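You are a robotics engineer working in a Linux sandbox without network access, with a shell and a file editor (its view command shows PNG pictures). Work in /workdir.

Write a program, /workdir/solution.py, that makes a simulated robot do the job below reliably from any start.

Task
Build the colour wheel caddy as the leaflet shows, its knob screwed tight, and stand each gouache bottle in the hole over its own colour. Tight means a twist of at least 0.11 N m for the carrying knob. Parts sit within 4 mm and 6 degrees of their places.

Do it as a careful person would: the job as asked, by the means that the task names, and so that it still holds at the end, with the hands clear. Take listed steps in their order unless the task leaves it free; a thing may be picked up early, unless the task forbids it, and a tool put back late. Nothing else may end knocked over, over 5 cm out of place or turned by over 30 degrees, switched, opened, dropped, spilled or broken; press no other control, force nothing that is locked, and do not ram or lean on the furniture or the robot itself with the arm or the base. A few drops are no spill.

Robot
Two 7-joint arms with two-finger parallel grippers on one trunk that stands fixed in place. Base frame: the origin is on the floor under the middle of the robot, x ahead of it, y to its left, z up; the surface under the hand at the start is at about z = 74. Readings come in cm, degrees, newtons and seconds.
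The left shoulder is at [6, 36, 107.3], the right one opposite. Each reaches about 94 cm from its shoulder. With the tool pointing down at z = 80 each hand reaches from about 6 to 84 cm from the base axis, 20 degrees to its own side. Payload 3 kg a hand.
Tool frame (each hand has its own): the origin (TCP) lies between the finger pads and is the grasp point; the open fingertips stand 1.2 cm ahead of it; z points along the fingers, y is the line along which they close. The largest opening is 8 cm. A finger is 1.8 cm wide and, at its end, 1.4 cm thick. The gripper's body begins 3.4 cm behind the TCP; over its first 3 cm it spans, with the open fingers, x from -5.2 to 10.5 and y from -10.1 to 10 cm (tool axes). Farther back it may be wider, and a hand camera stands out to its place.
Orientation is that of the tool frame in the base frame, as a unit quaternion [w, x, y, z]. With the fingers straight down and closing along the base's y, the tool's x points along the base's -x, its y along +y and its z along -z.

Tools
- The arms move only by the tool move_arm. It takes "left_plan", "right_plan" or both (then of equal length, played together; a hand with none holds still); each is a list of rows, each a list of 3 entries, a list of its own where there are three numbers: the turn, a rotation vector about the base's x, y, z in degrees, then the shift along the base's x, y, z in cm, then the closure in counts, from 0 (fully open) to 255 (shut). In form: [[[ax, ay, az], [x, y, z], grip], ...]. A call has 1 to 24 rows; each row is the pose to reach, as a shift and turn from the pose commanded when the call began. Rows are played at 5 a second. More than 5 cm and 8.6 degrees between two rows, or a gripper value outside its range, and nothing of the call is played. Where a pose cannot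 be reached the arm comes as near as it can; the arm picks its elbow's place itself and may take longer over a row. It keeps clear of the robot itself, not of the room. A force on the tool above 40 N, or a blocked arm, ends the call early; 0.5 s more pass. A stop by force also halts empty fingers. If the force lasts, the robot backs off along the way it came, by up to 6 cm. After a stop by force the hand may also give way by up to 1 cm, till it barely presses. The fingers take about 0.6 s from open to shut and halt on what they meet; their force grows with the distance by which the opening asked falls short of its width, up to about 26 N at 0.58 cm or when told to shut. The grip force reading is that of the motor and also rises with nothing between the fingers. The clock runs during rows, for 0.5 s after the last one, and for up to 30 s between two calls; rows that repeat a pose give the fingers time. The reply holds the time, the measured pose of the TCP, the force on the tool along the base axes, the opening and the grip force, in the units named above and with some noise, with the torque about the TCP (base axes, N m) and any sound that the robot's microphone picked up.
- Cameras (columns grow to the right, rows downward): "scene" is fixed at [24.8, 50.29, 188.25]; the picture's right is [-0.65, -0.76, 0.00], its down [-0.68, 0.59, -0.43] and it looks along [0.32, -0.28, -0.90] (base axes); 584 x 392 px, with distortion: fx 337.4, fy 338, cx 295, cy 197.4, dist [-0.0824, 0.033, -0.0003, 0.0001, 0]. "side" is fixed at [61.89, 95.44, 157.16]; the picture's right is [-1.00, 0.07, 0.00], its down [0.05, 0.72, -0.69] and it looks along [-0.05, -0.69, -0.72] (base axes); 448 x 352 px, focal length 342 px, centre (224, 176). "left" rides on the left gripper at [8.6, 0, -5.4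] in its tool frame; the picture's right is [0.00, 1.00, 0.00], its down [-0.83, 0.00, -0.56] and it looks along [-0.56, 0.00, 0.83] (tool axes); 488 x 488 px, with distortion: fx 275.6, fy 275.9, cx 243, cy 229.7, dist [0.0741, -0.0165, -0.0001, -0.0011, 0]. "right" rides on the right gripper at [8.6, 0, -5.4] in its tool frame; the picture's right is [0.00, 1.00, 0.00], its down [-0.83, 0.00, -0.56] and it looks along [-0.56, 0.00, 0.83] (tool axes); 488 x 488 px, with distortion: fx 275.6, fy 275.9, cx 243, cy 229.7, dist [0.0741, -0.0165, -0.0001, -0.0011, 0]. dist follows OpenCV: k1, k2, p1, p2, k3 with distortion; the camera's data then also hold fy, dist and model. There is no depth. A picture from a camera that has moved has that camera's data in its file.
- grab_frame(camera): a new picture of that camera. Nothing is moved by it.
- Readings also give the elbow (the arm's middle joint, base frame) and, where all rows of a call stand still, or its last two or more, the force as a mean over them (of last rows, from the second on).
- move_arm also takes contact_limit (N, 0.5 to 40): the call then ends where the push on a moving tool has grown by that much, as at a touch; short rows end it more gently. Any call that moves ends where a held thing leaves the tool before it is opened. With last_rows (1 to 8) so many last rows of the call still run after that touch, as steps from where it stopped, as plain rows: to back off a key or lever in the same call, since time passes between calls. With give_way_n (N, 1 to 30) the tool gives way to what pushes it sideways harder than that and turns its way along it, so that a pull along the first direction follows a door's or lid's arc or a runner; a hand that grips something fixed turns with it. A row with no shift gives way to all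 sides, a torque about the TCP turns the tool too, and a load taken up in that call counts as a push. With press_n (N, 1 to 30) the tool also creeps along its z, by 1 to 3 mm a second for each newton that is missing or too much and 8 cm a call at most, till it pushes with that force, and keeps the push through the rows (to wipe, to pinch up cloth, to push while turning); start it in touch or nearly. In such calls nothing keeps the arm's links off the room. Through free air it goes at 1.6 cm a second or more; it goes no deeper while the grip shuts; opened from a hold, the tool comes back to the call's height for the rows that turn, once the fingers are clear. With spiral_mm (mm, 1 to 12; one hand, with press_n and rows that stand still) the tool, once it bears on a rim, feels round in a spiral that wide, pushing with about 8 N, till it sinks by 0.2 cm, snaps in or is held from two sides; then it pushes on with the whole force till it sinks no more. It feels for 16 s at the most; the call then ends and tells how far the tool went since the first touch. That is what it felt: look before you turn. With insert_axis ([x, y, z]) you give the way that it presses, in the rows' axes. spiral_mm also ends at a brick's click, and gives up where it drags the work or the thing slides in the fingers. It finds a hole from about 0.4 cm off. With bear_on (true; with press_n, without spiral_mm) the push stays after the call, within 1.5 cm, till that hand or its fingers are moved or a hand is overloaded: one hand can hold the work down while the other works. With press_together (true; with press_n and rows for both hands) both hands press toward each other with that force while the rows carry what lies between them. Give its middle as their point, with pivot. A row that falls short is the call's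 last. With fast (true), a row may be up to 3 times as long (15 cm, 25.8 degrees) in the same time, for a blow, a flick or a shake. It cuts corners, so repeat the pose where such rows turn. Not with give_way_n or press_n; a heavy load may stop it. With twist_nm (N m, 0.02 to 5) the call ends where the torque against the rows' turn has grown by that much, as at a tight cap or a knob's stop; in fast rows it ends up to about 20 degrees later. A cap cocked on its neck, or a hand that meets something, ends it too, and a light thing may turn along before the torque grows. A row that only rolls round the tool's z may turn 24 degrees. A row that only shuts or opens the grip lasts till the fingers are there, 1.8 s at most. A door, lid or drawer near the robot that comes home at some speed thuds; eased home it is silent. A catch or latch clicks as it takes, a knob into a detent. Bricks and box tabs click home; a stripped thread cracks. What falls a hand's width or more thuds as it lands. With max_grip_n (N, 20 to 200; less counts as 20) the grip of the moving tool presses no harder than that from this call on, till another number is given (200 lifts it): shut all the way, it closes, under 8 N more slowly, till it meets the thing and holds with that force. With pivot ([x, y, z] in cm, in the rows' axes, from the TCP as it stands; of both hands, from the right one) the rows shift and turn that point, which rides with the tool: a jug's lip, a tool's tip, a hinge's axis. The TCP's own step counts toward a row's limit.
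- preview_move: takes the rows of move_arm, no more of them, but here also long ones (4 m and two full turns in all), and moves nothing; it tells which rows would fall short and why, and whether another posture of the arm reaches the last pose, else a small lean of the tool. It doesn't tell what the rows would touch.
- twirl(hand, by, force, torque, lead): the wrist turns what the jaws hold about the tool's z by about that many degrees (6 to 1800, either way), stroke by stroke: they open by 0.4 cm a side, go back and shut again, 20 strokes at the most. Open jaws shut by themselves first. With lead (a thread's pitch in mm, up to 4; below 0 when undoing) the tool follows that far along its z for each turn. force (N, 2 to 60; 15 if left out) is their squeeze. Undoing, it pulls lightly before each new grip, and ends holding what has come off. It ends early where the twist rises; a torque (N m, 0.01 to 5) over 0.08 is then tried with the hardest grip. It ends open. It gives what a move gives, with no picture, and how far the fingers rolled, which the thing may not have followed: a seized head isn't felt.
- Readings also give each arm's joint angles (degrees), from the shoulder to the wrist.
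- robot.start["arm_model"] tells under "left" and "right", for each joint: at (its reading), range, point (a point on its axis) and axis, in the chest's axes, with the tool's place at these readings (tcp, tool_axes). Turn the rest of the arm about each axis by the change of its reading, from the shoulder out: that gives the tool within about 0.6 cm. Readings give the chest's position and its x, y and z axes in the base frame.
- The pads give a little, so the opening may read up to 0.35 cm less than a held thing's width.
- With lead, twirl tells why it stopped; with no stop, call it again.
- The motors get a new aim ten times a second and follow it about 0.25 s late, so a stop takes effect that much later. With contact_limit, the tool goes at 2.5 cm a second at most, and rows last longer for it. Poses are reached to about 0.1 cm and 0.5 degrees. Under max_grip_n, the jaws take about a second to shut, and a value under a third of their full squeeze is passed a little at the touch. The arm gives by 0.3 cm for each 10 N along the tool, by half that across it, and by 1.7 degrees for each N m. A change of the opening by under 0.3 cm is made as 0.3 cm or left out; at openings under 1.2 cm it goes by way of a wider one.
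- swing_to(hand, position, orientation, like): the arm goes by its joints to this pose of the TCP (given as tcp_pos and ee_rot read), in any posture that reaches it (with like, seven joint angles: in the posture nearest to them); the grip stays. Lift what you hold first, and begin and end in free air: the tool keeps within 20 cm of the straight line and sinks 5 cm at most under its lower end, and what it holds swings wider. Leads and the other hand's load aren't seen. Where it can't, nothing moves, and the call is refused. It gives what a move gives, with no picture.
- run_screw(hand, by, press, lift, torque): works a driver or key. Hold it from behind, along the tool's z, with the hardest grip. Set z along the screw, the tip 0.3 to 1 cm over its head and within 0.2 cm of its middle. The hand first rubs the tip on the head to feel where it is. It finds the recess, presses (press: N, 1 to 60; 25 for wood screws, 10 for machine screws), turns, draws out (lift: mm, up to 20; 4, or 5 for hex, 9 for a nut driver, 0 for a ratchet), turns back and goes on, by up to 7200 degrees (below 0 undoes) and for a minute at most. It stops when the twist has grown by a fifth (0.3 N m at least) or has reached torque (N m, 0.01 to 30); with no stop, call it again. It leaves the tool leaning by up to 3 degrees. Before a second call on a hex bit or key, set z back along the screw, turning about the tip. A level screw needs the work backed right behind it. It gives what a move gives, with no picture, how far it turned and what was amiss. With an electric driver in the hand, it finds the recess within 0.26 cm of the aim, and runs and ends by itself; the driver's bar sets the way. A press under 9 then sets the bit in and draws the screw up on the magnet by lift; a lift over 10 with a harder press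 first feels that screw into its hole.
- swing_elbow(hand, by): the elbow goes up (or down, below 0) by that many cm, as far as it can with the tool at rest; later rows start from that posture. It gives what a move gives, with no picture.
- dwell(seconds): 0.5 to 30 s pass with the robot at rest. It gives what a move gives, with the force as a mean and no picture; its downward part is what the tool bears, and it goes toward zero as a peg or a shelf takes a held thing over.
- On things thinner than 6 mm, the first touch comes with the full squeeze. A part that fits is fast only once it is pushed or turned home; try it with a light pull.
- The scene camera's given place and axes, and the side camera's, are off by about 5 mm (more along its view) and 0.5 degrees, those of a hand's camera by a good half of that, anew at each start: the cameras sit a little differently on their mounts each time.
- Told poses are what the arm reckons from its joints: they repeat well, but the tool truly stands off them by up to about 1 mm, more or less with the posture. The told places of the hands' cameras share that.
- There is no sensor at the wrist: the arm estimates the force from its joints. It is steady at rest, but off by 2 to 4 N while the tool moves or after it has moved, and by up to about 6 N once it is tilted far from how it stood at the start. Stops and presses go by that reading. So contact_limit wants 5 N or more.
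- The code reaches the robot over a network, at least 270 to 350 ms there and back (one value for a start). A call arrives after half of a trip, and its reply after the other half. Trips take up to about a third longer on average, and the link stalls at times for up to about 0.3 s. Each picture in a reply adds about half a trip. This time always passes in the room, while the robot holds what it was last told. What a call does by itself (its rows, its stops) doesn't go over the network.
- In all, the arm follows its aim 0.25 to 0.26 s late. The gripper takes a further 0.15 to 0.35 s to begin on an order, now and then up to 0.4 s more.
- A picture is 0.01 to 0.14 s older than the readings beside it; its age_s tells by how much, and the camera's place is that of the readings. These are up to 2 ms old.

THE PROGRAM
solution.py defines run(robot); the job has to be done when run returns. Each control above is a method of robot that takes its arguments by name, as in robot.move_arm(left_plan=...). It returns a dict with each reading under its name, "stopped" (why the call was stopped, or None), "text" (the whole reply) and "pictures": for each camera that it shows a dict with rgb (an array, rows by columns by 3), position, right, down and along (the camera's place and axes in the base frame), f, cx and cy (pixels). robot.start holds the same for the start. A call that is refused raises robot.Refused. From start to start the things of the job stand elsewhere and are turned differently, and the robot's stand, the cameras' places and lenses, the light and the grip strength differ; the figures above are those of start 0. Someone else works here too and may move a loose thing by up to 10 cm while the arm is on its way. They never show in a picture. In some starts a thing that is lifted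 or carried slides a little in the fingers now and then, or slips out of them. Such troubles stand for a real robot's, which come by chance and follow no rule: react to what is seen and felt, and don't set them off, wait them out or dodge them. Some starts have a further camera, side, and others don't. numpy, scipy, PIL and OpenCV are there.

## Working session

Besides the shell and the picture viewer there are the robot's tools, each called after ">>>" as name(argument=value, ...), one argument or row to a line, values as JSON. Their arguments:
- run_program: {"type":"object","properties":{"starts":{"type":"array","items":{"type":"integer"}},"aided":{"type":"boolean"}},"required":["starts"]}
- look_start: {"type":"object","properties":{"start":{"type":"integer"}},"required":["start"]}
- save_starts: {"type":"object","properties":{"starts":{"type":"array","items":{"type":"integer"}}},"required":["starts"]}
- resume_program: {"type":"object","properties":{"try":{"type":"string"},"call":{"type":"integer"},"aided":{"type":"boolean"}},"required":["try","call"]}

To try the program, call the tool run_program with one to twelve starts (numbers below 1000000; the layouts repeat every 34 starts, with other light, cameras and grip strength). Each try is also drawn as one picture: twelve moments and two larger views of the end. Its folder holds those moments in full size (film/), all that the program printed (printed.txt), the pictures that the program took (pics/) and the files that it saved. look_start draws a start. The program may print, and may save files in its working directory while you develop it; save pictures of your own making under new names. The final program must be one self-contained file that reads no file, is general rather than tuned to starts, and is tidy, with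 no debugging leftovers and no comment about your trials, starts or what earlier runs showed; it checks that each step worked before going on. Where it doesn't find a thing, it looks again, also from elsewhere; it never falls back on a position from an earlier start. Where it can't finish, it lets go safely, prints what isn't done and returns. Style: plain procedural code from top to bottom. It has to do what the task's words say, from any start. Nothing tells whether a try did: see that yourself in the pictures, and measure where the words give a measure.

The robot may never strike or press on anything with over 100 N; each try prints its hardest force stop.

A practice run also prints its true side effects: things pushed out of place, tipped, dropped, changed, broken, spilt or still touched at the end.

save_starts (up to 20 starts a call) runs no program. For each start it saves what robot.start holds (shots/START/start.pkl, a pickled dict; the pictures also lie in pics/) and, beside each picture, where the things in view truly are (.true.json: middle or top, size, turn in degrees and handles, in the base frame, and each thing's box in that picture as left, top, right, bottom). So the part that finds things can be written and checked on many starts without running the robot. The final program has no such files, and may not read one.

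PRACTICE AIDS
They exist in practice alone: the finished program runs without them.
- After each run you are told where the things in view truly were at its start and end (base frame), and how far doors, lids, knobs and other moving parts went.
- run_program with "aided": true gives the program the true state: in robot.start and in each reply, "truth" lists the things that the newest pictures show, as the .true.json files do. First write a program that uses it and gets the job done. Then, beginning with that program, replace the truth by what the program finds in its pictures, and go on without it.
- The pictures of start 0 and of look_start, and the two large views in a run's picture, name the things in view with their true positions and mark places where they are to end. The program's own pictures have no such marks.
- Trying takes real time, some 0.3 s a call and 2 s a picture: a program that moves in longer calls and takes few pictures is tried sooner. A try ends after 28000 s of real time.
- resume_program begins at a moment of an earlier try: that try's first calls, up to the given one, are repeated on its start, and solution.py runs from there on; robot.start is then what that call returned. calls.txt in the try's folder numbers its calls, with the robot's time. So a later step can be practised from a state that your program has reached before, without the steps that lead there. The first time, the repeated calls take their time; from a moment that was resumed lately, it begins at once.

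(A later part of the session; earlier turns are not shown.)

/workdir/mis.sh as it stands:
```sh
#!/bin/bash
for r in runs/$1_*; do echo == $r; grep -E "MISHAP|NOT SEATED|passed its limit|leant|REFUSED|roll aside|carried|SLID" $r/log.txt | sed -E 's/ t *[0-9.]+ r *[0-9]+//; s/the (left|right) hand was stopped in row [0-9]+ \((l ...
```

```bash
cd /workdir && sed -n 330,620p src/f_handle.py
```

```text
    for _ in range(5):
        before = pose(hand)[0][2]
        target = flat(P) + max(P[2] - 0.7, before - 2.6) * UP
        move(hand, target, R, 0.11, contact_limit=6)
        if not is_held(hand):
            raise RuntimeError(f"the {state['held']['kind']} has slipped out of the fingers")
        if before - pose(hand)[0][2] < 0.08:
            break
    return pose(hand)[0][2] - P[2]


def set_down(hand, goal):
    """Stand or lay the held thing on the desk."""
    P, R = choose_release(hand, goal)
    travel(hand, P + 5 * UP, R)
    for height in (3, 0.7):
        check_hold(hand)
        P, R = tool_for(hand, goal, R)
        move(hand, P + height * UP, R, 0.4, contact_limit=7)
    press_down(hand, P, R)
    note("touch down", pose(hand)[0] - P)  #D
    held = state["held"]
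    thing = dict(held, c=goal["c"], R=goal["R"], moves=held.get("moves", 0) + 1, covered=False, faint=False, inspected=False)
    state["loose"].append(thing)
    let_go(hand, 7)
    follow(thing, [look(hand)], 0.8)


def rolling_poses(thing, way):
    """Tool poses that set the fingers' sides behind a lying thing, and how far under its top they reach."""
    centre = point_on(thing, {"pillar": 2.8, "bottle": 3.4, "knob": 3.6}[thing["kind"]] * UP)
    behind, pitch, spin = (a.ravel() for a in np.meshgrid(np.arange(0, 3.3, 0.4), np.arange(-50, 51, 10), [0, 180]))
    R = np.array([tool_axes(heading(way) + s, p) for p, s in zip(pitch, spin)])
    P = centre - behind[:, None] * way + 6 * UP
    points, room = hand_points(ROLLING_WIDTH)
    for _ in range(70):
        tips = placed(P - 0.1 * UP, R, points[room < 0.2])
        P[:, 2] -= 0.1 * (np.minimum(solid_distance(tips, solids_of([thing])), tips[..., 2] - ground(tips) - 0.3).min(1) > 0.1)
    return P, R, rim_points(thing)[:, 2].max() - tips[..., 2].min(1)


def rolling_plan(thing, ignored=()):
    """A way to roll a lying thing toward free room or toward the robot, or None."""
    if not 60 < tilt(thing) < 120 or thing.get("rolls", 0) > 7:
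        return None
    thing.update(levelled(thing))
    rest, best = [t for t in others(thing) if not any(t is i for i in ignored)], dict(cost=np.inf)
    axis = point_on(thing, np.linspace(0, length(thing["kind"]), 5)[:, None] * UP)
    for way in (thing["R"][:, 1], -thing["R"][:, 1]):
        path = axis + np.arange(9)[:, None, None] * way
        gaps = np.minimum(solid_distance(path, solids_of(rest)), leaflet_distance(path)).min(1)
        steps = ground(path[:, :, None] + np.outer([-3.4, 3.4], way)).max((1, 2)) > ground(path).max(1)
        reach = np.min([norm(flat(path[:, 2] - shoulder(h))) for h in HANDS], axis=0)
        cloth = np.maximum(on_grid(state["cloth"], path[:, :, None] + np.outer([-4.2, 4.2], way)) - state["desk"], 0).max(2).min(1)
        merit = 2 * np.minimum(gaps, 4.5) - np.maximum(reach - 80, 0) - 3 * steps - 0.5 * cloth ** 2 - 0.1 * np.arange(9)
        merit[np.minimum.accumulate(gaps) < min(gaps[0], 2) - 0.1] = -np.inf
        far = merit.argmax()
        P, R, bite = rolling_poses(thing, way)
        shifts = np.where(bite > 0.8, far + 0.3, min(2 * far, 4))[:, None] * way
        for hand in HANDS * bool(far):
            cost = sum(pose_costs(hand, P + k * shifts, R, ROLLING_WIDTH, rest, 5) for k in (0, 0.5, 1)) / 3 - 4 * np.minimum(bite, 1.6) - merit[far]
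            if cost.min() < best["cost"]:
                best = dict(cost=cost.min(), hand=hand, P=P[cost.argmin()], R=R[cost.argmin()], shift=shifts[cost.argmin()], bite=bite[cost.argmin()])
    return best if np.isfinite(best["cost"]) else None


def roll_aside(thing, plan):
    note("PLAN roll aside", thing["kind"], thing.get("paint"), middle(thing), {k: v for k, v in plan.items() if k != "R"}, plan["R"][:, 2])  #D
    hand, P, R, on_top = plan["hand"], plan["P"], plan["R"], plan["bite"] < 0.8
    make_way_for(hand)
    travel(hand, P + 4 * UP, R)
    set_opening(hand, ROLLING_WIDTH)
    move(hand, P + UP, R, 0.5, contact_limit=6)
    move(hand, P - 0.6 * on_top * UP, R, 0.1, contact_limit=6)
    if on_top:
        move(hand, pose(hand)[0] - 0.3 * UP, R, 0.1)
    move(hand, pose(hand)[0] + plan["shift"], R, 0.15, contact_limit=18)
    free_move(hand, pose(hand)[0] + 5 * UP, R, 1)
    thing.update(c=thing["c"] + flat(pose(hand)[0] - P) / (1 + on_top), inspected=False, rolls=thing.get("rolls", 0) + 1)
    return True


def put_aside(hand):
    """Get the held thing safely onto the desk, in whatever way it can be."""
    held = state["held"]
    spots = free_spots(in_room(held, *pose(hand)))
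    on_desk = abs(held["home"]["c"][2] - state["desk"]) < 1.5
    goals = [held["home"]] * bool(is_upright(held["home"]) and on_desk)
    if held["kind"] == "plate":
        goals += [make("plate", spot + PLATE_THICK * UP) for spot in spots]
    else:
        goals += [make(held["kind"], spot) for spot in spots] + [laid_at(held["kind"], spot, yaw) for spot in spots for yaw in (0, 180)]
    for goal in goals:
        if np.isfinite(release_costs(hand, goal)[0].min()):
            return set_down(hand, goal)
    P, R = pose(hand)
    for spot in spots[:1]:
        thing = in_room(held, P, R)
        travel(hand, P + spot - flat(middle(thing)) + (9 - rim_points(thing)[:, 2].min()) * UP, R)
    lower_and_let_go(hand)


def lower_and_let_go(hand):
    move(hand, flat(pose(hand)[0]) + state["desk"] * UP, step=0.4, contact_limit=6)
    let_go(hand, 7)


# ---------------------------------------------------------------- fitting the parts

def aim_for(hand, slot, R):
    """The tool pose that seats the held part, measured anew in one picture."""
    view = check_hold(hand)
    if not measure_caddy([view], [in_room(state["held"], view["P"], view["R"])]):
        raise RuntimeError("the caddy is not where it was")
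    goal = seat(slot)
    if slot in HUE:
        hole = point_on(state["plate"], polar(BOTTLE_RING, 45 * list(HUE).index(slot)))
        goal["c"] = goal["c"] + 0.5 * flat(hole - goal["c"])
    return tool_for(hand, goal, R)


def feel_in(hand, P, R, depth, doubt):
    """Lower the held part to a tool pose; where it meets a rim, try the likeliest place that is still untried."""
    places = 0.1 * patch(-3, 3.1, -3, 3.1)
    odds = 1 / (1 + (norm(places) / doubt) ** 2) ** 2
    target = P
    for _ in range(9):
        short = press_down(hand, target, R)
        note("feel", target - P, "at", pose(hand)[0] - P, "tool", flat(pose(hand)[0] - P) @ unit(np.c_[np.cross(R[:, 1], UP), R[:, 1]].T).T, state["reading"][hand + "_wrist_force"])  #D
        if short < depth:
            return True
        odds *= ramp(norm(places - flat(pose(hand)[0] - P)), 0.2 * doubt, 0.9 * doubt) + 0.05
        odds *= 0.4 + 0.6 * ramp(norm(places - flat(target - P)), 0, 0.08)
        target = P + places[odds.argmax()]
        for height in (0.6, 0.3):
            move(hand, target + (short + height) * UP, R, 0.3)
    return False


def roll(hand, angle, step, **options):
    """Turn the tool clockwise on the spot; tells how far it went."""
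    count, before = int(np.ceil(abs(angle) / step)), heading(pose(hand)[1][:, 0])
    rows = [[[0, 0, -angle * k / count], [0, 0, 0], state["grip"][hand]] for k in range(1, count + 1)]
    stopped = rows and command("move_arm", **{hand + "_plan": rows}, **options)["stopped"]
    return (before - heading(pose(hand)[1][:, 0]) + 20) % 360 - 20 if stopped else angle


def wrist_room(hand, way):
    """How far the wrist can still turn clockwise (1) or back (-1), in whole facets of the knob."""
    model = state["arms"][hand]
    way *= np.sign(np.dot(model["axis"][6], model["tool_axes"][2]))
    room = way * (model["range"][6][int(way > 0)] - state["reading"][hand + "_joint angles"][6])
    return np.clip(45 * ((room - 10) // 45), 0, 270)


def screw_stroke(hand):
    """Turn the gripped knob on, pressing so that the base cannot turn along; true once it is tight."""
    stroke = wrist_room(hand, 1)
    turned = roll(hand, stroke, 11.25, press_n=10, twist_nm=KNOB_TWIST)
    tight = bool(turned < stroke - 18 and roll(hand, 20, 2, press_n=14, twist_nm=KNOB_TWIST) < 16)
    note("stroke", stroke, turned, tight, brief("knob", "base"))  #D
    state["screwing"] = hand, heading(pose(hand)[1][:, 1]) - heading(state["base"]["R"][:, 1])
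    return tight


def grip_knob(wind_back):
    """Take the knob on the caddy by the same facets as before; tells with which hand."""
    hand, width = state["screwing"][0], grip_width("knob", KNOB_GRIP)

    def grip_pose():
        yaw = heading(state["base"]["R"][:, 0]) + state["screwing"][1]
        now = heading(pose(hand)[1][:, 1]) - 90
        return point_on(seat("knob"), (KNOB_GRIP + 0.2) * UP), tool_axes(now + wrap(yaw - now, 45))

    make_way_for(hand)
    if norm(flat(pose(hand)[0] - grip_pose()[0])) > 1:
        travel(hand, grip_pose()[0] + 6 * UP, tool_axes(heading(state["base"]["c"] - shoulder(hand))))
    set_opening(hand, width + 1.3)
    roll(hand, -wrist_room(hand, -1) * wind_back, 22.5)
    if not measure_caddy([look(hand)]):
        raise RuntimeError("the caddy is not where it was")
    P, R = grip_pose()
    for rise in (0.3, 0):
        free_move(hand, P + rise * UP, R, 1)
    shut(hand)
    if opening(hand) < width - 0.8:
        state["built"].remove("knob")
        let_go(hand, 6)
        raise RuntimeError("the knob is not on the caddy")
    return hand


def tighten():
    """Screw the knob down stroke by stroke."""
    for _ in range(12):
        hand = grip_knob(True)
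        state["tight"] = screw_stroke(hand)
        if state["tight"]:
            break
    let_go(hand, 6)
    if not state["tight"]:
        raise RuntimeError("the knob is not tight yet")


def grip_rod(shift):
    """Take the base by the top of its rod, in a way that also serves after a shift; tells with which hand."""
    R = np.array([tool_axes(yaw, pitch) for yaw in range(0, 360, 15) for pitch in (0, 15, -15)])
    P = np.tile(point_on(state["base"], ROD_GRIP * UP), (len(R), 1))
    costs = {h: pose_costs(h, P, R, 2.4, all_things(), 7) + pose_costs(h, P + shift, R, 2.4, state["loose"], 7) for h in HANDS}
    hand = min(HANDS, key=lambda h: costs[h].min())
    if not np.isfinite(costs[hand].min()):
        raise RuntimeError("there is no way to take the base")
    R = R[costs[hand].argmin()]
    make_way_for(hand)
    travel(hand, P[0] + 6 * UP, R)
    set_opening(hand, 2.4)
    if not measure_caddy([look(hand)]):
        raise RuntimeError("the caddy is not where it was")
    for rise in (1.5, 0):
        move(hand, point_on(state["base"], (ROD_GRIP + rise) * UP), R, 0.6, contact_limit=9)
    shut(hand)
    if opening(hand) < 0.25:
        let_go(hand, 6)
        raise RuntimeError("the grip on the base's rod missed")
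    return hand


def easier_place():
    """The nearest free place on the board where a hand gets at all of the caddy's holes."""
    here = state["base"]["c"]
    places = here + 5 * patch(-2, 2.1, -2, 2.1)
    ways = here + np.linspace(0.2, 1, 5)[:, None, None] * (places - here) - UP
    room = solid_distance(ways[:, :, None] + polar(11.4 * state["scale"], np.arange(36) * 10.0), solids_of(state["loose"])).min((0, 2))
    level = np.ptp(ground(places[:, None] + polar(11.4 * state["scale"], np.arange(8) * 45.0)), axis=1) == 0
    too_far = np.min([norm(flat(places - shoulder(h))) for h in HANDS], axis=0) - EASY_REACH
    cost = norm(places - here) + 3 * np.maximum(np.maximum(too_far + 1, 16 - leaflet_distance(places)), 0)
    return places[np.where(level & (room > 1.2) | (norm(places - here) < 0.1), cost, np.inf).argmin()]


def carry_caddy(place):
    """Raise the caddy just off the board by its knob or rod, and set it down at a place nearby."""
    state["carries"] += 1
    hand = grip_knob(False) if state["tight"] else grip_rod(flat(place - state["base"]["c"]))
    state.setdefault("caddy home", state["base"]["c"])
    (P, R), shift = pose(hand), flat(place - state["base"]["c"])
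    for target, step in ((P + 0.7 * UP, 0.25), (P + shift + 0.7 * UP, 0.6)):
        if move(hand, target, R, step):
            break
    move(hand, flat(pose(hand)[0]) + P[2] * UP, R, 0.15, contact_limit=20)
    state["base"] = dict(state["base"], c=state["base"]["c"] + flat(pose(hand)[0] - P))
    note("carried", shift, pose(hand)[0] - P)  #D
    let_go(hand, 6)
    check_caddy()


def put_in(hand, slot):
    """Bring the held part over its place in the caddy, lower it home and let go while it bears there."""
    rim, depth = {"pillar": (PEG, 0.3), "plate": (length("base") - PILLAR_BODY, 0.3), "knob": (1.2, 0.85),
                  "bottle": (POCKET_DEPTH + PILLAR_BODY + PLATE_THICK, 0.3)}[kind_of(slot)]
    rim *= state["scale"]
    P, R = choose_release(hand, seat(slot))
    travel(hand, P + (rim + 4) * UP, R)
    for doubt in (0.1, 0.15):
        P, R = aim_for(hand, slot, R)
        for height in (2.2, 1.2):
            move(hand, P + (rim + height) * UP, R, 0.3 * height, contact_limit=8)
        P, R = aim_for(hand, slot, R)
        for height in (0.75, 0.4):
            move(hand, P + (rim + height) * UP, R, 0.25, contact_limit=8)
        if feel_in(hand, P, R, depth, doubt):
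            break
        move(hand, flat(pose(hand)[0]) + (P[2] + rim + 3) * UP, R, 0.5)
    else:
        raise RuntimeError(f"the {kind_of(slot)} does not go in")
    if slot == "knob":
        screw_stroke(hand)
    state["built"].append(slot)
    let_go(hand, 6)
    views = [look(hand)]
    free_move(hand, pose(hand)[0] + 6 * UP)
    views.append(look(hand))
    measure_caddy(views)
    if not check_seat(slot, views):
        raise RuntimeError(f"the {kind_of(slot)} does not sit in its place")
```

```bash
cd /workdir && python3 lg.py 028_start31 215 245 all 2>&1 | cut -c1-260 | head -90; cat lg.py | head -30
```

```text
 215 move_arm {} l [69.98, 5.87, 93.24] F [1.7, -0.7, -2.1] w 2.38
 216 look left
 216 base [0.01 -0.01 -0.01] -0.06 score 0.95 434 TRUE[colour e[0. -0.05 -0.13] tilt 0.0/0]
 216 seated? pillar 1 [0.02 0.02 -0. ] tilt 0.5 score 0.80 104 TRUE[spacer e[-0.02 -0.13 -0.12] tilt 0.5/0]
 216 CHECKPOINT ['pillar 1']
 217 move_arm {} l [69.99, 5.86, 93.27] F [1.46, -0.74, -2.11] w 7.96
 217 travel left [67.15 3.65 98.44] level 13.5 detour 0 room 2.8 q [28. 30. 0. 89. 0. 61. -152.]
 218 swing_to {'hand': 'left'} l [67.16, 3.7, 98.45] F [1.3, 0.1, -0.9] w 7.96
 219 look left
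 219 travel left [67.38 3.51 98.44] level 13.5 detour 0 room 2.8 q [28. 30. 0. 89. 0. 61. -32.]
 220 swing_to {'hand': 'left'} l [67.42, 3.5, 98.48] F [1.1, 0.6, -0.2] w 7.96
 221 look left
 221 travel left [67.38 3.78 98.44] level 13.5 detour 0 room 2.8 q [28. 30. 0. 89. 0. 61. 88.]
 222 swing_to {'hand': 'left'} l [67.4, 3.76, 98.42] F [1.1, -0.3, 1.1] w 7.96
 223 look left
 223 base [0.01 -0. -0.02] -0.06 score 0.94 721 TRUE[colour e[0.02 -0.05 -0.15] tilt 0.0/0]
 223 seated? pillar 2 [0.01 0.03 -0.01] tilt 0.4 score 0.78 156 TRUE[spacer e[0.02 -0.07 -0.14] tilt 0.4/0]
 223 seated? pillar 4 [0.03 -0.02 -0. ] tilt 0.4 score 0.86 152 TRUE[spacer e[-0.05 -0.13 -0.13] tilt 0.4/0]
 223 seated? pillar 3 [0. -0. -0.02] tilt 0.8 score 0.81 155 TRUE[spacer e[-0.04 -0.06 -0.15] tilt 0.8/0]
 223 seated? pillar 1 [0.02 0.03 0. ] tilt 0.6 score 0.79 152 TRUE[spacer e[-0. -0.12 -0.13] tilt 0.6/0]
 223 CHECKPOINT ['pillar 1']
 223 PLAN plate None [75.37 39.31 76.08] tilt 0 left ((1.25, 0, 0, 1.6), (0)) cost 1.0 plate [67.32 3.65 82.11] 0.0
 223 travel left [75.37 39.31 85.84] level 13.5 detour 0 room 2.8 q [-3. 37. -0. 92. -0. 51. -2.]
 224 swing_to {'hand': 'left'} l [75.38, 39.29, 89.44] F [-0.3, -1.2, -0.4] w 7.96
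 225 move_arm {} l [75.37, 39.35, 85.83] F [1.4, -0.4, 0.1] w 7.96
 226 look left
 226 follow plate None [75.33 39.3 76.11] moved [-0.04 -0.01 0.03] tilt 0.1 score 0.96 TRUE[guide e[0.03 -0.1 -0.01] tilt 0.1/0]
 227 move_arm {} l [75.29, 39.25, 79.92] F [2.1, 0.2, 0.8] w 4.76
 228 look left
 228 follow plate None [75.35 39.3 76.09] moved [0.02 0. -0.01] tilt 0.0 score 0.93 TRUE[guide e[0.05 -0.1 -0.02] tilt 0.0/0]
 229 move_arm {'contact_limit': 9} l [75.4, 39.34, 77.35] F [1.2, -0.3, 3.6] w 4.73
 230 look left
 230 at grip [-0. -0. 0.01] 0.89 TRUE[guide e[0.05 -0.1 -0. ] tilt 0.0/0] tcp err [0.05 0.04 0.04]
 231 move_arm {} l [75.39, 39.33, 77.36] F [1.08, -0.55, 3.98] w 3.06
 232 look left
 233 move_arm {} l [75.34, 39.3, 79.25] F [1.3, -0.8, -2.0] w 3.06
 234 move_arm {} l [75.37, 39.33, 83.21] F [0.0, -0.3, -1.5] w 3.06
 235 look left
 235 hold plate same 0.72 TRUE[guide e[0.02 -0.05 0.02] tilt 0.3/0]
 235 release cost 0.07
 235 travel left [67.31 3.55 90.75] level 13.5 detour 0 room 2.8 q [28. 35. 0. 92. -0. 53. -67.]
 236 move_arm {} l [75.32, 39.33, 90.27] F [0.8, -1.0, -0.7] w 3.06
 237 swing_to {'hand': 'left'} l [67.33, 3.55, 90.8] F [0.7, 0.4, -0.6] w 3.06
 238 look left
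 238 hold plate same 0.77 TRUE[guide e[-0.05 -0.19 -0.02] tilt 0.4/0]
 238 base [0.06 -0.02 0. ] 0.52 score 0.32 42 TRUE[colour e[-0.03 0.62 -0.14] tilt 0.0/0]
 238 MISHAP the caddy is not where it was at call 238
 238 CHECKPOINT ['pillar 1']
 238 release cost 0.11
 238 travel left [75.44 39.3 82.43] level 13.5 detour 0 room 2.8 q [-3. 36. -0. 92. -0. 52. -2.]
 239 swing_to {'hand': 'left'} l [75.48, 39.34, 90.23] F [0.5, -1.9, -0.8] w 3.06
 240 move_arm {} l [75.4, 39.33, 82.54] F [1.0, -0.2, -0.4] w 3.06
 241 look left
 241 hold plate same 0.76 TRUE[guide e[0.04 -0.09 -0.01] tilt 0.4/0]
 242 move_arm {'contact_limit': 7} l [75.46, 39.21, 80.36] F [0.2, -0.1, 1.2] w 3.06
 243 look left
 243 hold plate same 0.92 TRUE[guide e[0.1 -0.07 -0.03] tilt 0.2/0]
 244 move_arm {'contact_limit': 7} l [75.44, 39.3, 78.13] F [-0.5, -0.2, 0.1] w 3.06
 245 move_arm {'contact_limit': 6} l [75.43, 39.28, 77.38] F [-0.5, 0.1, 1.8] w 3.06 TOUCH11
import sys,re
# lg.py run from to [all]
run,a,b=sys.argv[1],int(sys.argv[2]),int(sys.argv[3]); allv=len(sys.argv)>4
for l in open(f'/workdir/runs/{run}/log.txt'):
    try: n=int(l[:5])
    except: print(l.rstrip()[:200]); continue
    if not a<=n<=b: continue
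    w=l[19:]
    if not allv and re.search(r'^ ?(look|swing_to|travel|move_arm \{\}|release cost|stock)',w.strip()) and 'STOP' not in l and 'heard' not in l: continue
    l=re.sub(r'(STOP )?stopped in row (\d+) \((\w+) hand\): the force on the tool changed by as much as was asked; the commanded pose now lies on the row.s line, as far along as the tool got',r'TOUCH\2',l)
    l=re.sub(r' t *[\d.]+ r *\d+','',l,count=1); l=re.sub(r'\[ +','[',re.sub(r' +',' ',l))
    print(l.rstrip()[:230])
```

```bash
cd /workdir && ls runs/028_start31 | grep -v '^c_' | head -40; ls runs/028_start31/film; sed -n 215,245p runs/028_start31/calls.txt | cut -c1-250; cat dbg.py 2>/dev/null | head -120; ls
```

```text
calls.txt
d_inspect_0087.pkl
d_inspect_0272.pkl
d_inspect_0326.pkl
d_inspect_0362.pkl
d_inspect_0368.pkl
d_inspect_0409.pkl
d_inspect_0444.pkl
d_inspect_0490.pkl
d_inspect_0525.pkl
d_inspect_0634.pkl
d_inspect_0641.pkl
d_inspect_0686.pkl
d_inspect_0693.pkl
d_inspect_0699.pkl
d_inspect_0734.pkl
d_inspect_0741.pkl
d_inspect_0747.pkl
d_inspect_0790.pkl
d_inspect_0797.pkl
d_recover_0266.pkl
d_recover_0295.pkl
d_recover_0320.pkl
d_survey_0080.pkl
d_unseated_0266.pkl
film
film.png
log.txt
pics
printed.txt
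solution.py
00_0s.png
01_49s.png
02_88s.png
03_168s.png
04_278s.png
05_384s.png
06_615s.png
07_853s.png
08_1061s.png
09_1345s.png
10_1591s.png
11_1901s.png
215 390.5 s move_arm
216 390.9 s grab_frame
217 393.6 s move_arm
218 399.5 s swing_to
219 399.9 s grab_frame
220 403.9 s swing_to
221 404.3 s grab_frame
222 408.4 s swing_to
223 408.8 s grab_frame
224 412.9 s swing_to
225 414.1 s move_arm
226 414.5 s grab_frame
227 416.4 s move_arm
228 416.8 s grab_frame
229 419.8 s move_arm
230 420.1 s grab_frame
231 422.8 s move_arm
232 423.2 s grab_frame
233 424.7 s move_arm
234 426.0 s move_arm
235 426.4 s grab_frame
236 427.9 s move_arm
237 430.5 s swing_to
238 431.0 s grab_frame
239 434.0 s swing_to
240 435.3 s move_arm
241 435.7 s grab_frame
242 438.0 s move_arm
243 438.4 s grab_frame
244 440.7 s move_arm
245 443.7 s move_arm

# ---- development aids
import pickle, time, os
np.set_printoptions(precision=2, suppress=True, linewidth=200)
DBG = dict(n=0, log=None, truth=[], dumps=0, t0=time.time())
RESUME = None


def note(*a, brief=0, count=0, loud=0):
    if DBG["log"] is None:
        DBG["log"] = open("log.txt", "w", buffering=1)
    r = state.get("reading", {})
    if brief or count:
        DBG["n"] += 1
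    if brief:
        h = a[1].get("hand") or DBG.get("hand", "left")
        a = (*a, *[x for h in HANDS if norm(np.array(r[h + "_tcp_pos"]) - park_place(h)) > 2 for x in (h[0], r[h + "_tcp_pos"], "F", r.get(h + "_mean force", r[h + "_wrist_force"]), "w", r[h + "_gripper_width"])], "STOP " + str(r["stopped"]) if r["stopped"] else "",
             {k: v for k, v in r.items() if not k.startswith(("left_", "right_", "chest", "left joints", "right joints", "stopped")) and k not in ("t", "text", "truth", "pictures", "stopped")} or "")
    line = "%4d t%6.1f r%4.0f " % (DBG["n"], r.get("t", 0), time.time() - DBG["t0"]) + " ".join(str(x) for x in a).replace("np.float64", "").replace("np.int64", "").replace("array", "")
    DBG["log"].write(line + "\n")
    if loud > 1:
        print(line)


def truth_error(t):
    c = [x for x in DBG["truth"] if t["kind"] in x["name"]]
    if not c:
        return ""
    m = middle(t) + state["scale"] * {"plate": 0.5, "base": 2.6}.get(t["kind"], 0) * t["R"][:, 2]
    x = min(c, key=lambda x: norm(m - x["centre"]))
    return "TRUE[%s e%s tilt %.1f/%s]" % (x["name"].split()[0], m - x["centre"], tilt(t), x["tilt"])


def small(v):
    if isinstance(v, dict) and "image" in v:
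        return dict({k: x for k, x in v.items() if k not in ("mask", "masked")}, image=np.round(v["image"]).astype(np.uint8))
    return type(v)(small(x) for x in v) if isinstance(v, (list, tuple)) else v


def dump(tag, data):
    DBG["dumps"] += 1
    pickle.dump((small(data), {k: v for k, v in state.items() if k not in ("robot", "cloth")}, DBG["truth"]), open("d_%s_%04d.pkl" % (tag, DBG["n"]), "wb"))


def checkpoint(tag):
    note("CHECKPOINT", tag)
    pickle.dump(({k: (np.float16(v) if k == "cloth" else v) for k, v in state.items() if k != "robot"}, DBG["n"]), open("c_%04d.pkl" % DBG["n"], "wb"))
    DBG.setdefault("tags", []).append(tag)
    return DBG["tags"][-16:] == [tag] * 16


def resume(robot):
    grab = robot.grab_frame
    DBG["truth"] = robot.start.get("truth", [])

    def spy(**k):
        r = grab(**k)
        new = DBG["new"] = r.get("truth", [])
        DBG["truth"] = new + [x for x in DBG["truth"] if not any(x["name"] == y["name"] and ("pillar" not in x["name"] or norm(np.array(x["centre"]) - y["centre"]) < 6) for y in new)]
        return r
    robot.grab_frame = spy
    if RESUME:
        st, DBG["n"] = pickle.load(open(RESUME, "rb"))
        state.update(st, cloth=np.float32(st["cloth"]))
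    return RESUME


def from_dump(robot, path):
    resume(robot)
    data, st, DBG["truth"] = pickle.load(open("/workdir/runs/" + path, "rb"))
    state.update(st, robot=robot, cloth=np.zeros(GRID.shape[:2], np.float32))
    if "left_tcp_pos" in robot.start:
        state["reading"] = robot.start
    return data


def tr(kind, near):
    x = min([x for x in DBG["new"] if kind in x["name"]] + [dict(centre=[0, 0, 0], tilt=99)], key=lambda x: norm(np.array(x["centre"]) - near))
    return x["centre"], x["tilt"]


def brief(*kinds):
    return " ".join("%s%s/%s/%s" % (x["name"].split()[-1][:3], x["centre"], x["tilt"], x.get("turn", x.get("yaw"))) for k in kinds for x in DBG["new"] if k in x["name"])


def report():
    print("built", len(state["built"]), "calls", DBG["n"], "real %.0f" % (time.time() - DBG["t0"]))
board.pkl
build.py
cal.pkl
cam.py
dbg.py
e.py
ed.py
exp
lay.py
lg.py
mis.sh
mont.py
off.py
pics
pm.py
runs
sh.py
shots
sm.sh
solution.py
src
start0
sv.py
t.py
t1.py
t10.py
t11.py
t12.py
t13.py
t14.py
t15.py
t16.py
t17.py
t18.py
t19.py
t2.py
t3.py
t4.py
t5.py
t6.py
t7.py
t8.py
t9.py
t_cloth.py
t_w.py
truth.py
v
why.py
```

```bash
cd /workdir && cp solution.py /tmp/solution_keep.py && cat > solution.py <<'EOF'
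import numpy as np
def show(robot, tag):
    r = robot.grab_frame(camera="scene")
    for x in r.get("truth", []):
        if "pillar" in x["name"] or "base" in x["name"] or "plate" in x["name"]:
            print(tag, x["name"], x["centre"], x["tilt"])
def run(robot):
    print(robot.start.get("left_tcp_pos"), robot.start.get("left_joint angles"))
    show(robot, "before")
EOF
```

```text
(no output)
```

>>> resume_program(
  try="028_start31",
  call=236,
  aided=true,
)

```text
start 31: the program ran to its end; ended at 429 s after 1 calls; force stops 0; side effects: caddy guide is still touched; picture: runs/029_start31/film.png
truly, at the start (base frame, cm): colour wheel base middle [67.3, 3.7, 80.3], turned -95.0 degrees; spacer pillar middle [56.2, 38.7, 78.3], turned -169.0 degrees; spacer pillar middle [47.2, 24.4, 77.7], turned 44.0 degrees; spacer pillar middle [52.1, 29.5, 75.7], turned -93.0 degrees; spacer pillar middle [52.4, 20.9, 77.7], turned -45.0 degrees; guide plate middle [75.3, 39.4, 76.6], turned -90.0 degrees; red gouache bottle middle [71.6, -29.4, 80.4], turned -89.0 degrees; orange gouache bottle middle [81.3, -11.8, 80.4], turned -110.0 degrees; yellow gouache bottle middle [80.8, -36.1, 80.4], turned 9.0 degrees; green gouache bottle middle [80.6, -28.7, 80.4], turned -126.0 degrees; teal gouache bottle middle [67.7, -20.4, 80.4], turned -47.0 degrees; blue gouache bottle middle [82.8, -5.2, 80.4], turned -103.0 degrees; purple gouache bottle middle [62.3, -33.4, 80.4], turned 3.0 degrees; pink gouache bottle middle [58.2, -40.5, 76.6], turned 170.0 degrees; carrying knob middle [39.8, -11.1, 76.6], turned 122.0 degrees; caddy project board middle [69.2, 3.6, 75.9], turned -95.0 degrees
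truly, at the end (base frame, cm): colour wheel base middle [67.4, 3.0, 80.3], turned -97.0 degrees; spacer pillar middle [72.0, 1.9, 78.4], turned -158.0 degrees; spacer pillar middle [62.4, 6.1, 78.4], turned 76.0 degrees; spacer pillar middle [75.4, 1.2, 78.4], turned -159.0 degrees; spacer pillar middle [68.0, 1.0, 78.4], turned -25.0 degrees; guide plate middle [75.2, 39.4, 89.6], turned -91.0 degrees; red gouache bottle middle [71.6, -29.5, 80.4], turned -90.0 degrees; orange gouache bottle middle [81.4, -11.9, 80.4], turned -110.0 degrees; yellow gouache bottle middle [80.8, -36.2, 80.4], turned 9.0 degrees; green gouache bottle middle [80.6, -28.8, 80.4], turned -127.0 degrees; teal gouache bottle middle [67.7, -20.5, 80.4], turned -47.0 degrees; blue gouache bottle middle [82.8, -5.3, 80.4], turned -103.0 degrees; purple gouache bottle middle [62.4, -33.4, 80.4], turned 3.0 degrees; pink gouache bottle middle [58.2, -40.5, 76.6], turned 170.0 degrees; carrying knob middle [39.8, -11.1, 76.6], turned 122.0 degrees; caddy project board middle [69.2, 3.5, 75.9], turned -95.0 degrees
[75.35, 39.34, 90.31] [-2.6, 35.9, -0.1, 92.0, -0.1, 52.1, -1.9]
before colour wheel base [67.4, 3.0, 80.3] 0
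before spacer pillar [72.0, 1.9, 78.4] 90
before spacer pillar [62.4, 6.1, 78.4] 90
before spacer pillar [75.4, 1.2, 78.4] 90
before spacer pillar [68.0, 1.0, 78.4] 90
before guide plate [75.2, 39.4, 89.6] 0
```

>>> resume_program(
  try="028_start31",
  call=224,
  aided=true,
)

```text
start 31: the program ran to its end; ended at 414 s after 1 calls; force stops 0; side effects: none; picture: runs/030_start31/film.png
truly, at the start (base frame, cm): colour wheel base middle [67.3, 3.7, 80.3], turned -95.0 degrees; spacer pillar middle [56.2, 38.7, 78.3], turned -169.0 degrees; spacer pillar middle [47.2, 24.4, 77.7], turned 44.0 degrees; spacer pillar middle [52.1, 29.5, 75.7], turned -93.0 degrees; spacer pillar middle [52.4, 20.9, 77.7], turned -45.0 degrees; guide plate middle [75.3, 39.4, 76.6], turned -90.0 degrees; red gouache bottle middle [71.6, -29.4, 80.4], turned -89.0 degrees; orange gouache bottle middle [81.3, -11.8, 80.4], turned -110.0 degrees; yellow gouache bottle middle [80.8, -36.1, 80.4], turned 9.0 degrees; green gouache bottle middle [80.6, -28.7, 80.4], turned -126.0 degrees; teal gouache bottle middle [67.7, -20.4, 80.4], turned -47.0 degrees; blue gouache bottle middle [82.8, -5.2, 80.4], turned -103.0 degrees; purple gouache bottle middle [62.3, -33.4, 80.4], turned 3.0 degrees; pink gouache bottle middle [58.2, -40.5, 76.6], turned 170.0 degrees; carrying knob middle [39.8, -11.1, 76.6], turned 122.0 degrees; caddy project board middle [69.2, 3.6, 75.9], turned -95.0 degrees
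truly, at the end (base frame, cm): colour wheel base middle [67.3, 3.7, 80.3], turned -95.0 degrees; spacer pillar middle [69.9, 5.9, 79.7], turned -134.0 degrees; spacer pillar middle [65.2, 6.3, 79.7], turned 134.0 degrees; spacer pillar middle [69.5, 1.2, 79.7], turned -135.0 degrees; spacer pillar middle [64.8, 1.6, 79.7], turned -70.0 degrees; guide plate middle [75.3, 39.4, 76.6], turned -90.0 degrees; red gouache bottle middle [71.6, -29.4, 80.4], turned -89.0 degrees; orange gouache bottle middle [81.4, -11.8, 80.4], turned -110.0 degrees; yellow gouache bottle middle [80.8, -36.1, 80.4], turned 9.0 degrees; green gouache bottle middle [80.6, -28.7, 80.4], turned -126.0 degrees; teal gouache bottle middle [67.7, -20.4, 80.4], turned -47.0 degrees; blue gouache bottle middle [82.8, -5.2, 80.4], turned -103.0 degrees; purple gouache bottle middle [62.3, -33.4, 80.4], turned 3.0 degrees; pink gouache bottle middle [58.2, -40.5, 76.6], turned 170.0 degrees; carrying knob middle [39.8, -11.1, 76.6], turned 122.0 degrees; caddy project board middle [69.2, 3.6, 75.9], turned -95.0 degrees
[75.39, 39.31, 89.46] [-2.8, 36.8, 0.1, 91.9, -0.2, 51.4, -2.4]
before colour wheel base [67.3, 3.7, 80.3] 0
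before spacer pillar [69.9, 5.9, 79.7] 0
before spacer pillar [65.2, 6.3, 79.7] 0
before spacer pillar [69.5, 1.2, 79.7] 0
before spacer pillar [64.8, 1.6, 79.7] 0
before guide plate [75.3, 39.4, 76.6] 0
```

```bash
cd /workdir && cp /tmp/solution_keep.py solution.py; grep -E 'stock bottle|MISHAP|PLAN|lying' runs/028_start113/log.txt | sed -E 's/ t *[0-9.]+ r *[0-9]+//; s/ +/ /g' | cut -c1-170 | head -70; ls runs/028_start113/d_*
```

```text
 84 stock bottle teal 185 [ 71.64 -35.76 79.64] tilt 0 score 0.80 TRUE[teal e[-0.06 -0.06 0.04] tilt 0.0/0]
 84 stock bottle blue 234 [ 76.71 -22.37 79.65] tilt 0 score 0.82 TRUE[blue e[-0.09 -0.07 0.05] tilt 0.0/0]
 84 stock bottle yellow 44 [ 63.42 -28.51 79.66] tilt 0 score 0.84 TRUE[yellow e[-0.08 -0.11 0.06] tilt 0.0/0]
 84 stock bottle red 345 [ 75.98 -27.73 79.64] tilt 0 score 0.82 TRUE[pink e[-0.02 -0.03 0.04] tilt 0.0/0]
 84 stock bottle purple 275 [ 85.55 -32.67 79.64] tilt 0 score 0.83 TRUE[purple e[-0.05 -0.07 0.04] tilt 0.0/0]
 84 stock bottle green 110 [ 76.8 -40.71 79.65] tilt 0 score 0.78 TRUE[green e[-0.1 -0.11 0.05] tilt 0.0/0]
 84 stock bottle orange 25 [78.32 9.04 79.57] tilt 0 score 0.79 TRUE[orange e[ 0.02 -0.06 -0.03] tilt 0.0/0]
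 118 stock bottle teal 185 [ 71.65 -35.76 79.65] tilt 0 score 0.78 TRUE[teal e[-0.05 -0.06 0.05] tilt 0.0/0]
 118 stock bottle blue 234 [ 76.71 -22.37 79.63] tilt 0 score 0.82 TRUE[blue e[-0.09 -0.07 0.03] tilt 0.0/0]
 118 stock bottle yellow 44 [ 63.41 -28.52 79.64] tilt 0 score 0.84 TRUE[yellow e[-0.09 -0.12 0.04] tilt 0.0/0]
 118 stock bottle red 345 [ 75.99 -27.74 79.64] tilt 0 score 0.82 TRUE[pink e[-0.01 -0.04 0.04] tilt 0.0/0]
 118 stock bottle purple 275 [ 85.55 -32.68 79.65] tilt 0 score 0.82 TRUE[purple e[-0.05 -0.08 0.05] tilt 0.0/0]
 118 stock bottle green 110 [ 76.81 -40.7 79.62] tilt 0 score 0.77 TRUE[green e[-0.09 -0.1 0.02] tilt 0.0/0]
 118 stock bottle orange 25 [78.31 9.05 79.58] tilt 0 score 0.81 TRUE[orange e[ 0.01 -0.05 -0.02] tilt 0.0/0]
 156 stock bottle teal 185 [ 71.65 -35.75 79.61] tilt 0 score 0.79 TRUE[teal e[-0.05 -0.05 0.01] tilt 0.0/0]
 156 stock bottle blue 234 [ 76.72 -22.36 79.63] tilt 0 score 0.80 TRUE[blue e[-0.08 -0.06 0.03] tilt 0.0/0]
 156 stock bottle yellow 44 [ 63.41 -28.52 79.63] tilt 0 score 0.83 TRUE[yellow e[-0.09 -0.12 0.03] tilt 0.0/0]
 156 stock bottle red 345 [ 75.98 -27.73 79.64] tilt 0 score 0.81 TRUE[pink e[-0.02 -0.03 0.04] tilt 0.0/0]
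 156 stock bottle purple 275 [ 85.55 -32.67 79.65] tilt 0 score 0.80 TRUE[purple e[-0.05 -0.07 0.05] tilt 0.0/0]
 156 stock bottle green 110 [ 76.81 -40.69 79.62] tilt 0 score 0.78 TRUE[green e[-0.09 -0.09 0.02] tilt 0.0/0]
 156 stock bottle orange 25 [78.33 9.05 79.55] tilt 0 score 0.80 TRUE[orange e[ 0.03 -0.05 -0.05] tilt 0.0/0]
 163 PLAN pillar None [55.9 40.83 74.74] tilt 90 left ((4.6, 65, (0.8272443752731793), 2.0), (180)) cost 9.5 pillar 4 [61.9 -0.69 75.99] 0.0
 192 PLAN pillar None [44.66 1.64 76.67] tilt 0 left ((4.5, -30, 0, 1.8), (285)) cost 1.3 pillar 3 [61.85 4.17 75.97] 0.0
 222 PLAN pillar None [40.45 37.98 76.74] tilt 0 left ((4.5, 30, 0, 1.8), (0)) cost 1.5 pillar 2 [66.7 4.17 76. ] 0.0
 252 PLAN pillar None [47.23 17.19 76.77] tilt 0 left ((4.5, 20, 0, 1.8), (330)) cost 1.6 pillar 1 [66.7 -0.65 75.98] 0.0
 289 PLAN plate None [70.19 32.09 75.18] tilt 0 left ((1.25, 0, 0, 1.6), (180)) cost 1.0 plate [64.27 1.76 81.4 ] 0.0
 325 PLAN knob None [ 47.93 -21.37 75.57] tilt 81 right ((5.1, 68, 0.48, 2.0), (180)) cost 6.2 None [ 42. -10. 73.99] 0.0
 358 PLAN knob None [ 42.05 -10.08 77.41] tilt 0 right ((5.2, 0, 0, 1.8), (75)) cost 0.0 knob [64.27 1.74 83. ] 0.0
 477 PLAN bottle yellow [ 63.41 -28.52 79.63] tilt 0 right ((9.0, -10, 0, 1.8), (15)) cost 1.4 yellow [71.28 1.86 75.96] 0.0
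 508 PLAN bottle red [ 76.17 -27.61 79.54] tilt 0 right ((9.0, -10, 0, 1.8), (30)) cost 1.3 red [64.86 -4.98 75.92] 0.0
 539 PLAN bottle green [ 76.89 -40.6 79.54] tilt 0 right ((9.0, 10, 0, 1.8), (30)) cost 1.4 green [68.94 6.93 75.94] 0.0
 570 PLAN bottle orange [78.33 9.05 79.55] tilt 0 left ((9.55, 0, 0, 1.8), (345)) cost 2.9 orange [69.58 -2.7 75.95] 0.0
 602 PLAN bottle teal [ 71.74 -35.69 79.59] tilt 0 right ((9.0, 20, 0, 1.8), (0)) cost 1.7 teal [64.01 8.61 75.9 ] 0.0
 634 PLAN bottle blue [ 76.85 -22.29 79.58] tilt 0 right ((9.0, 10, 0, 1.8), (60)) cost 1.4 blue [59.41 6.3 75.97] 0.0
 665 PLAN bottle purple [ 85.7 -32.64 79.61] tilt 0 right ((9.0, -20, 0, 1.8), (0)) cost 1.2 purple [57.72 1.38 75.94] 0.0
runs/028_start113/d_inspect_0163.pkl
runs/028_start113/d_inspect_0325.pkl
runs/028_start113/d_inspect_0358.pkl
runs/028_start113/d_survey_0084.pkl
```

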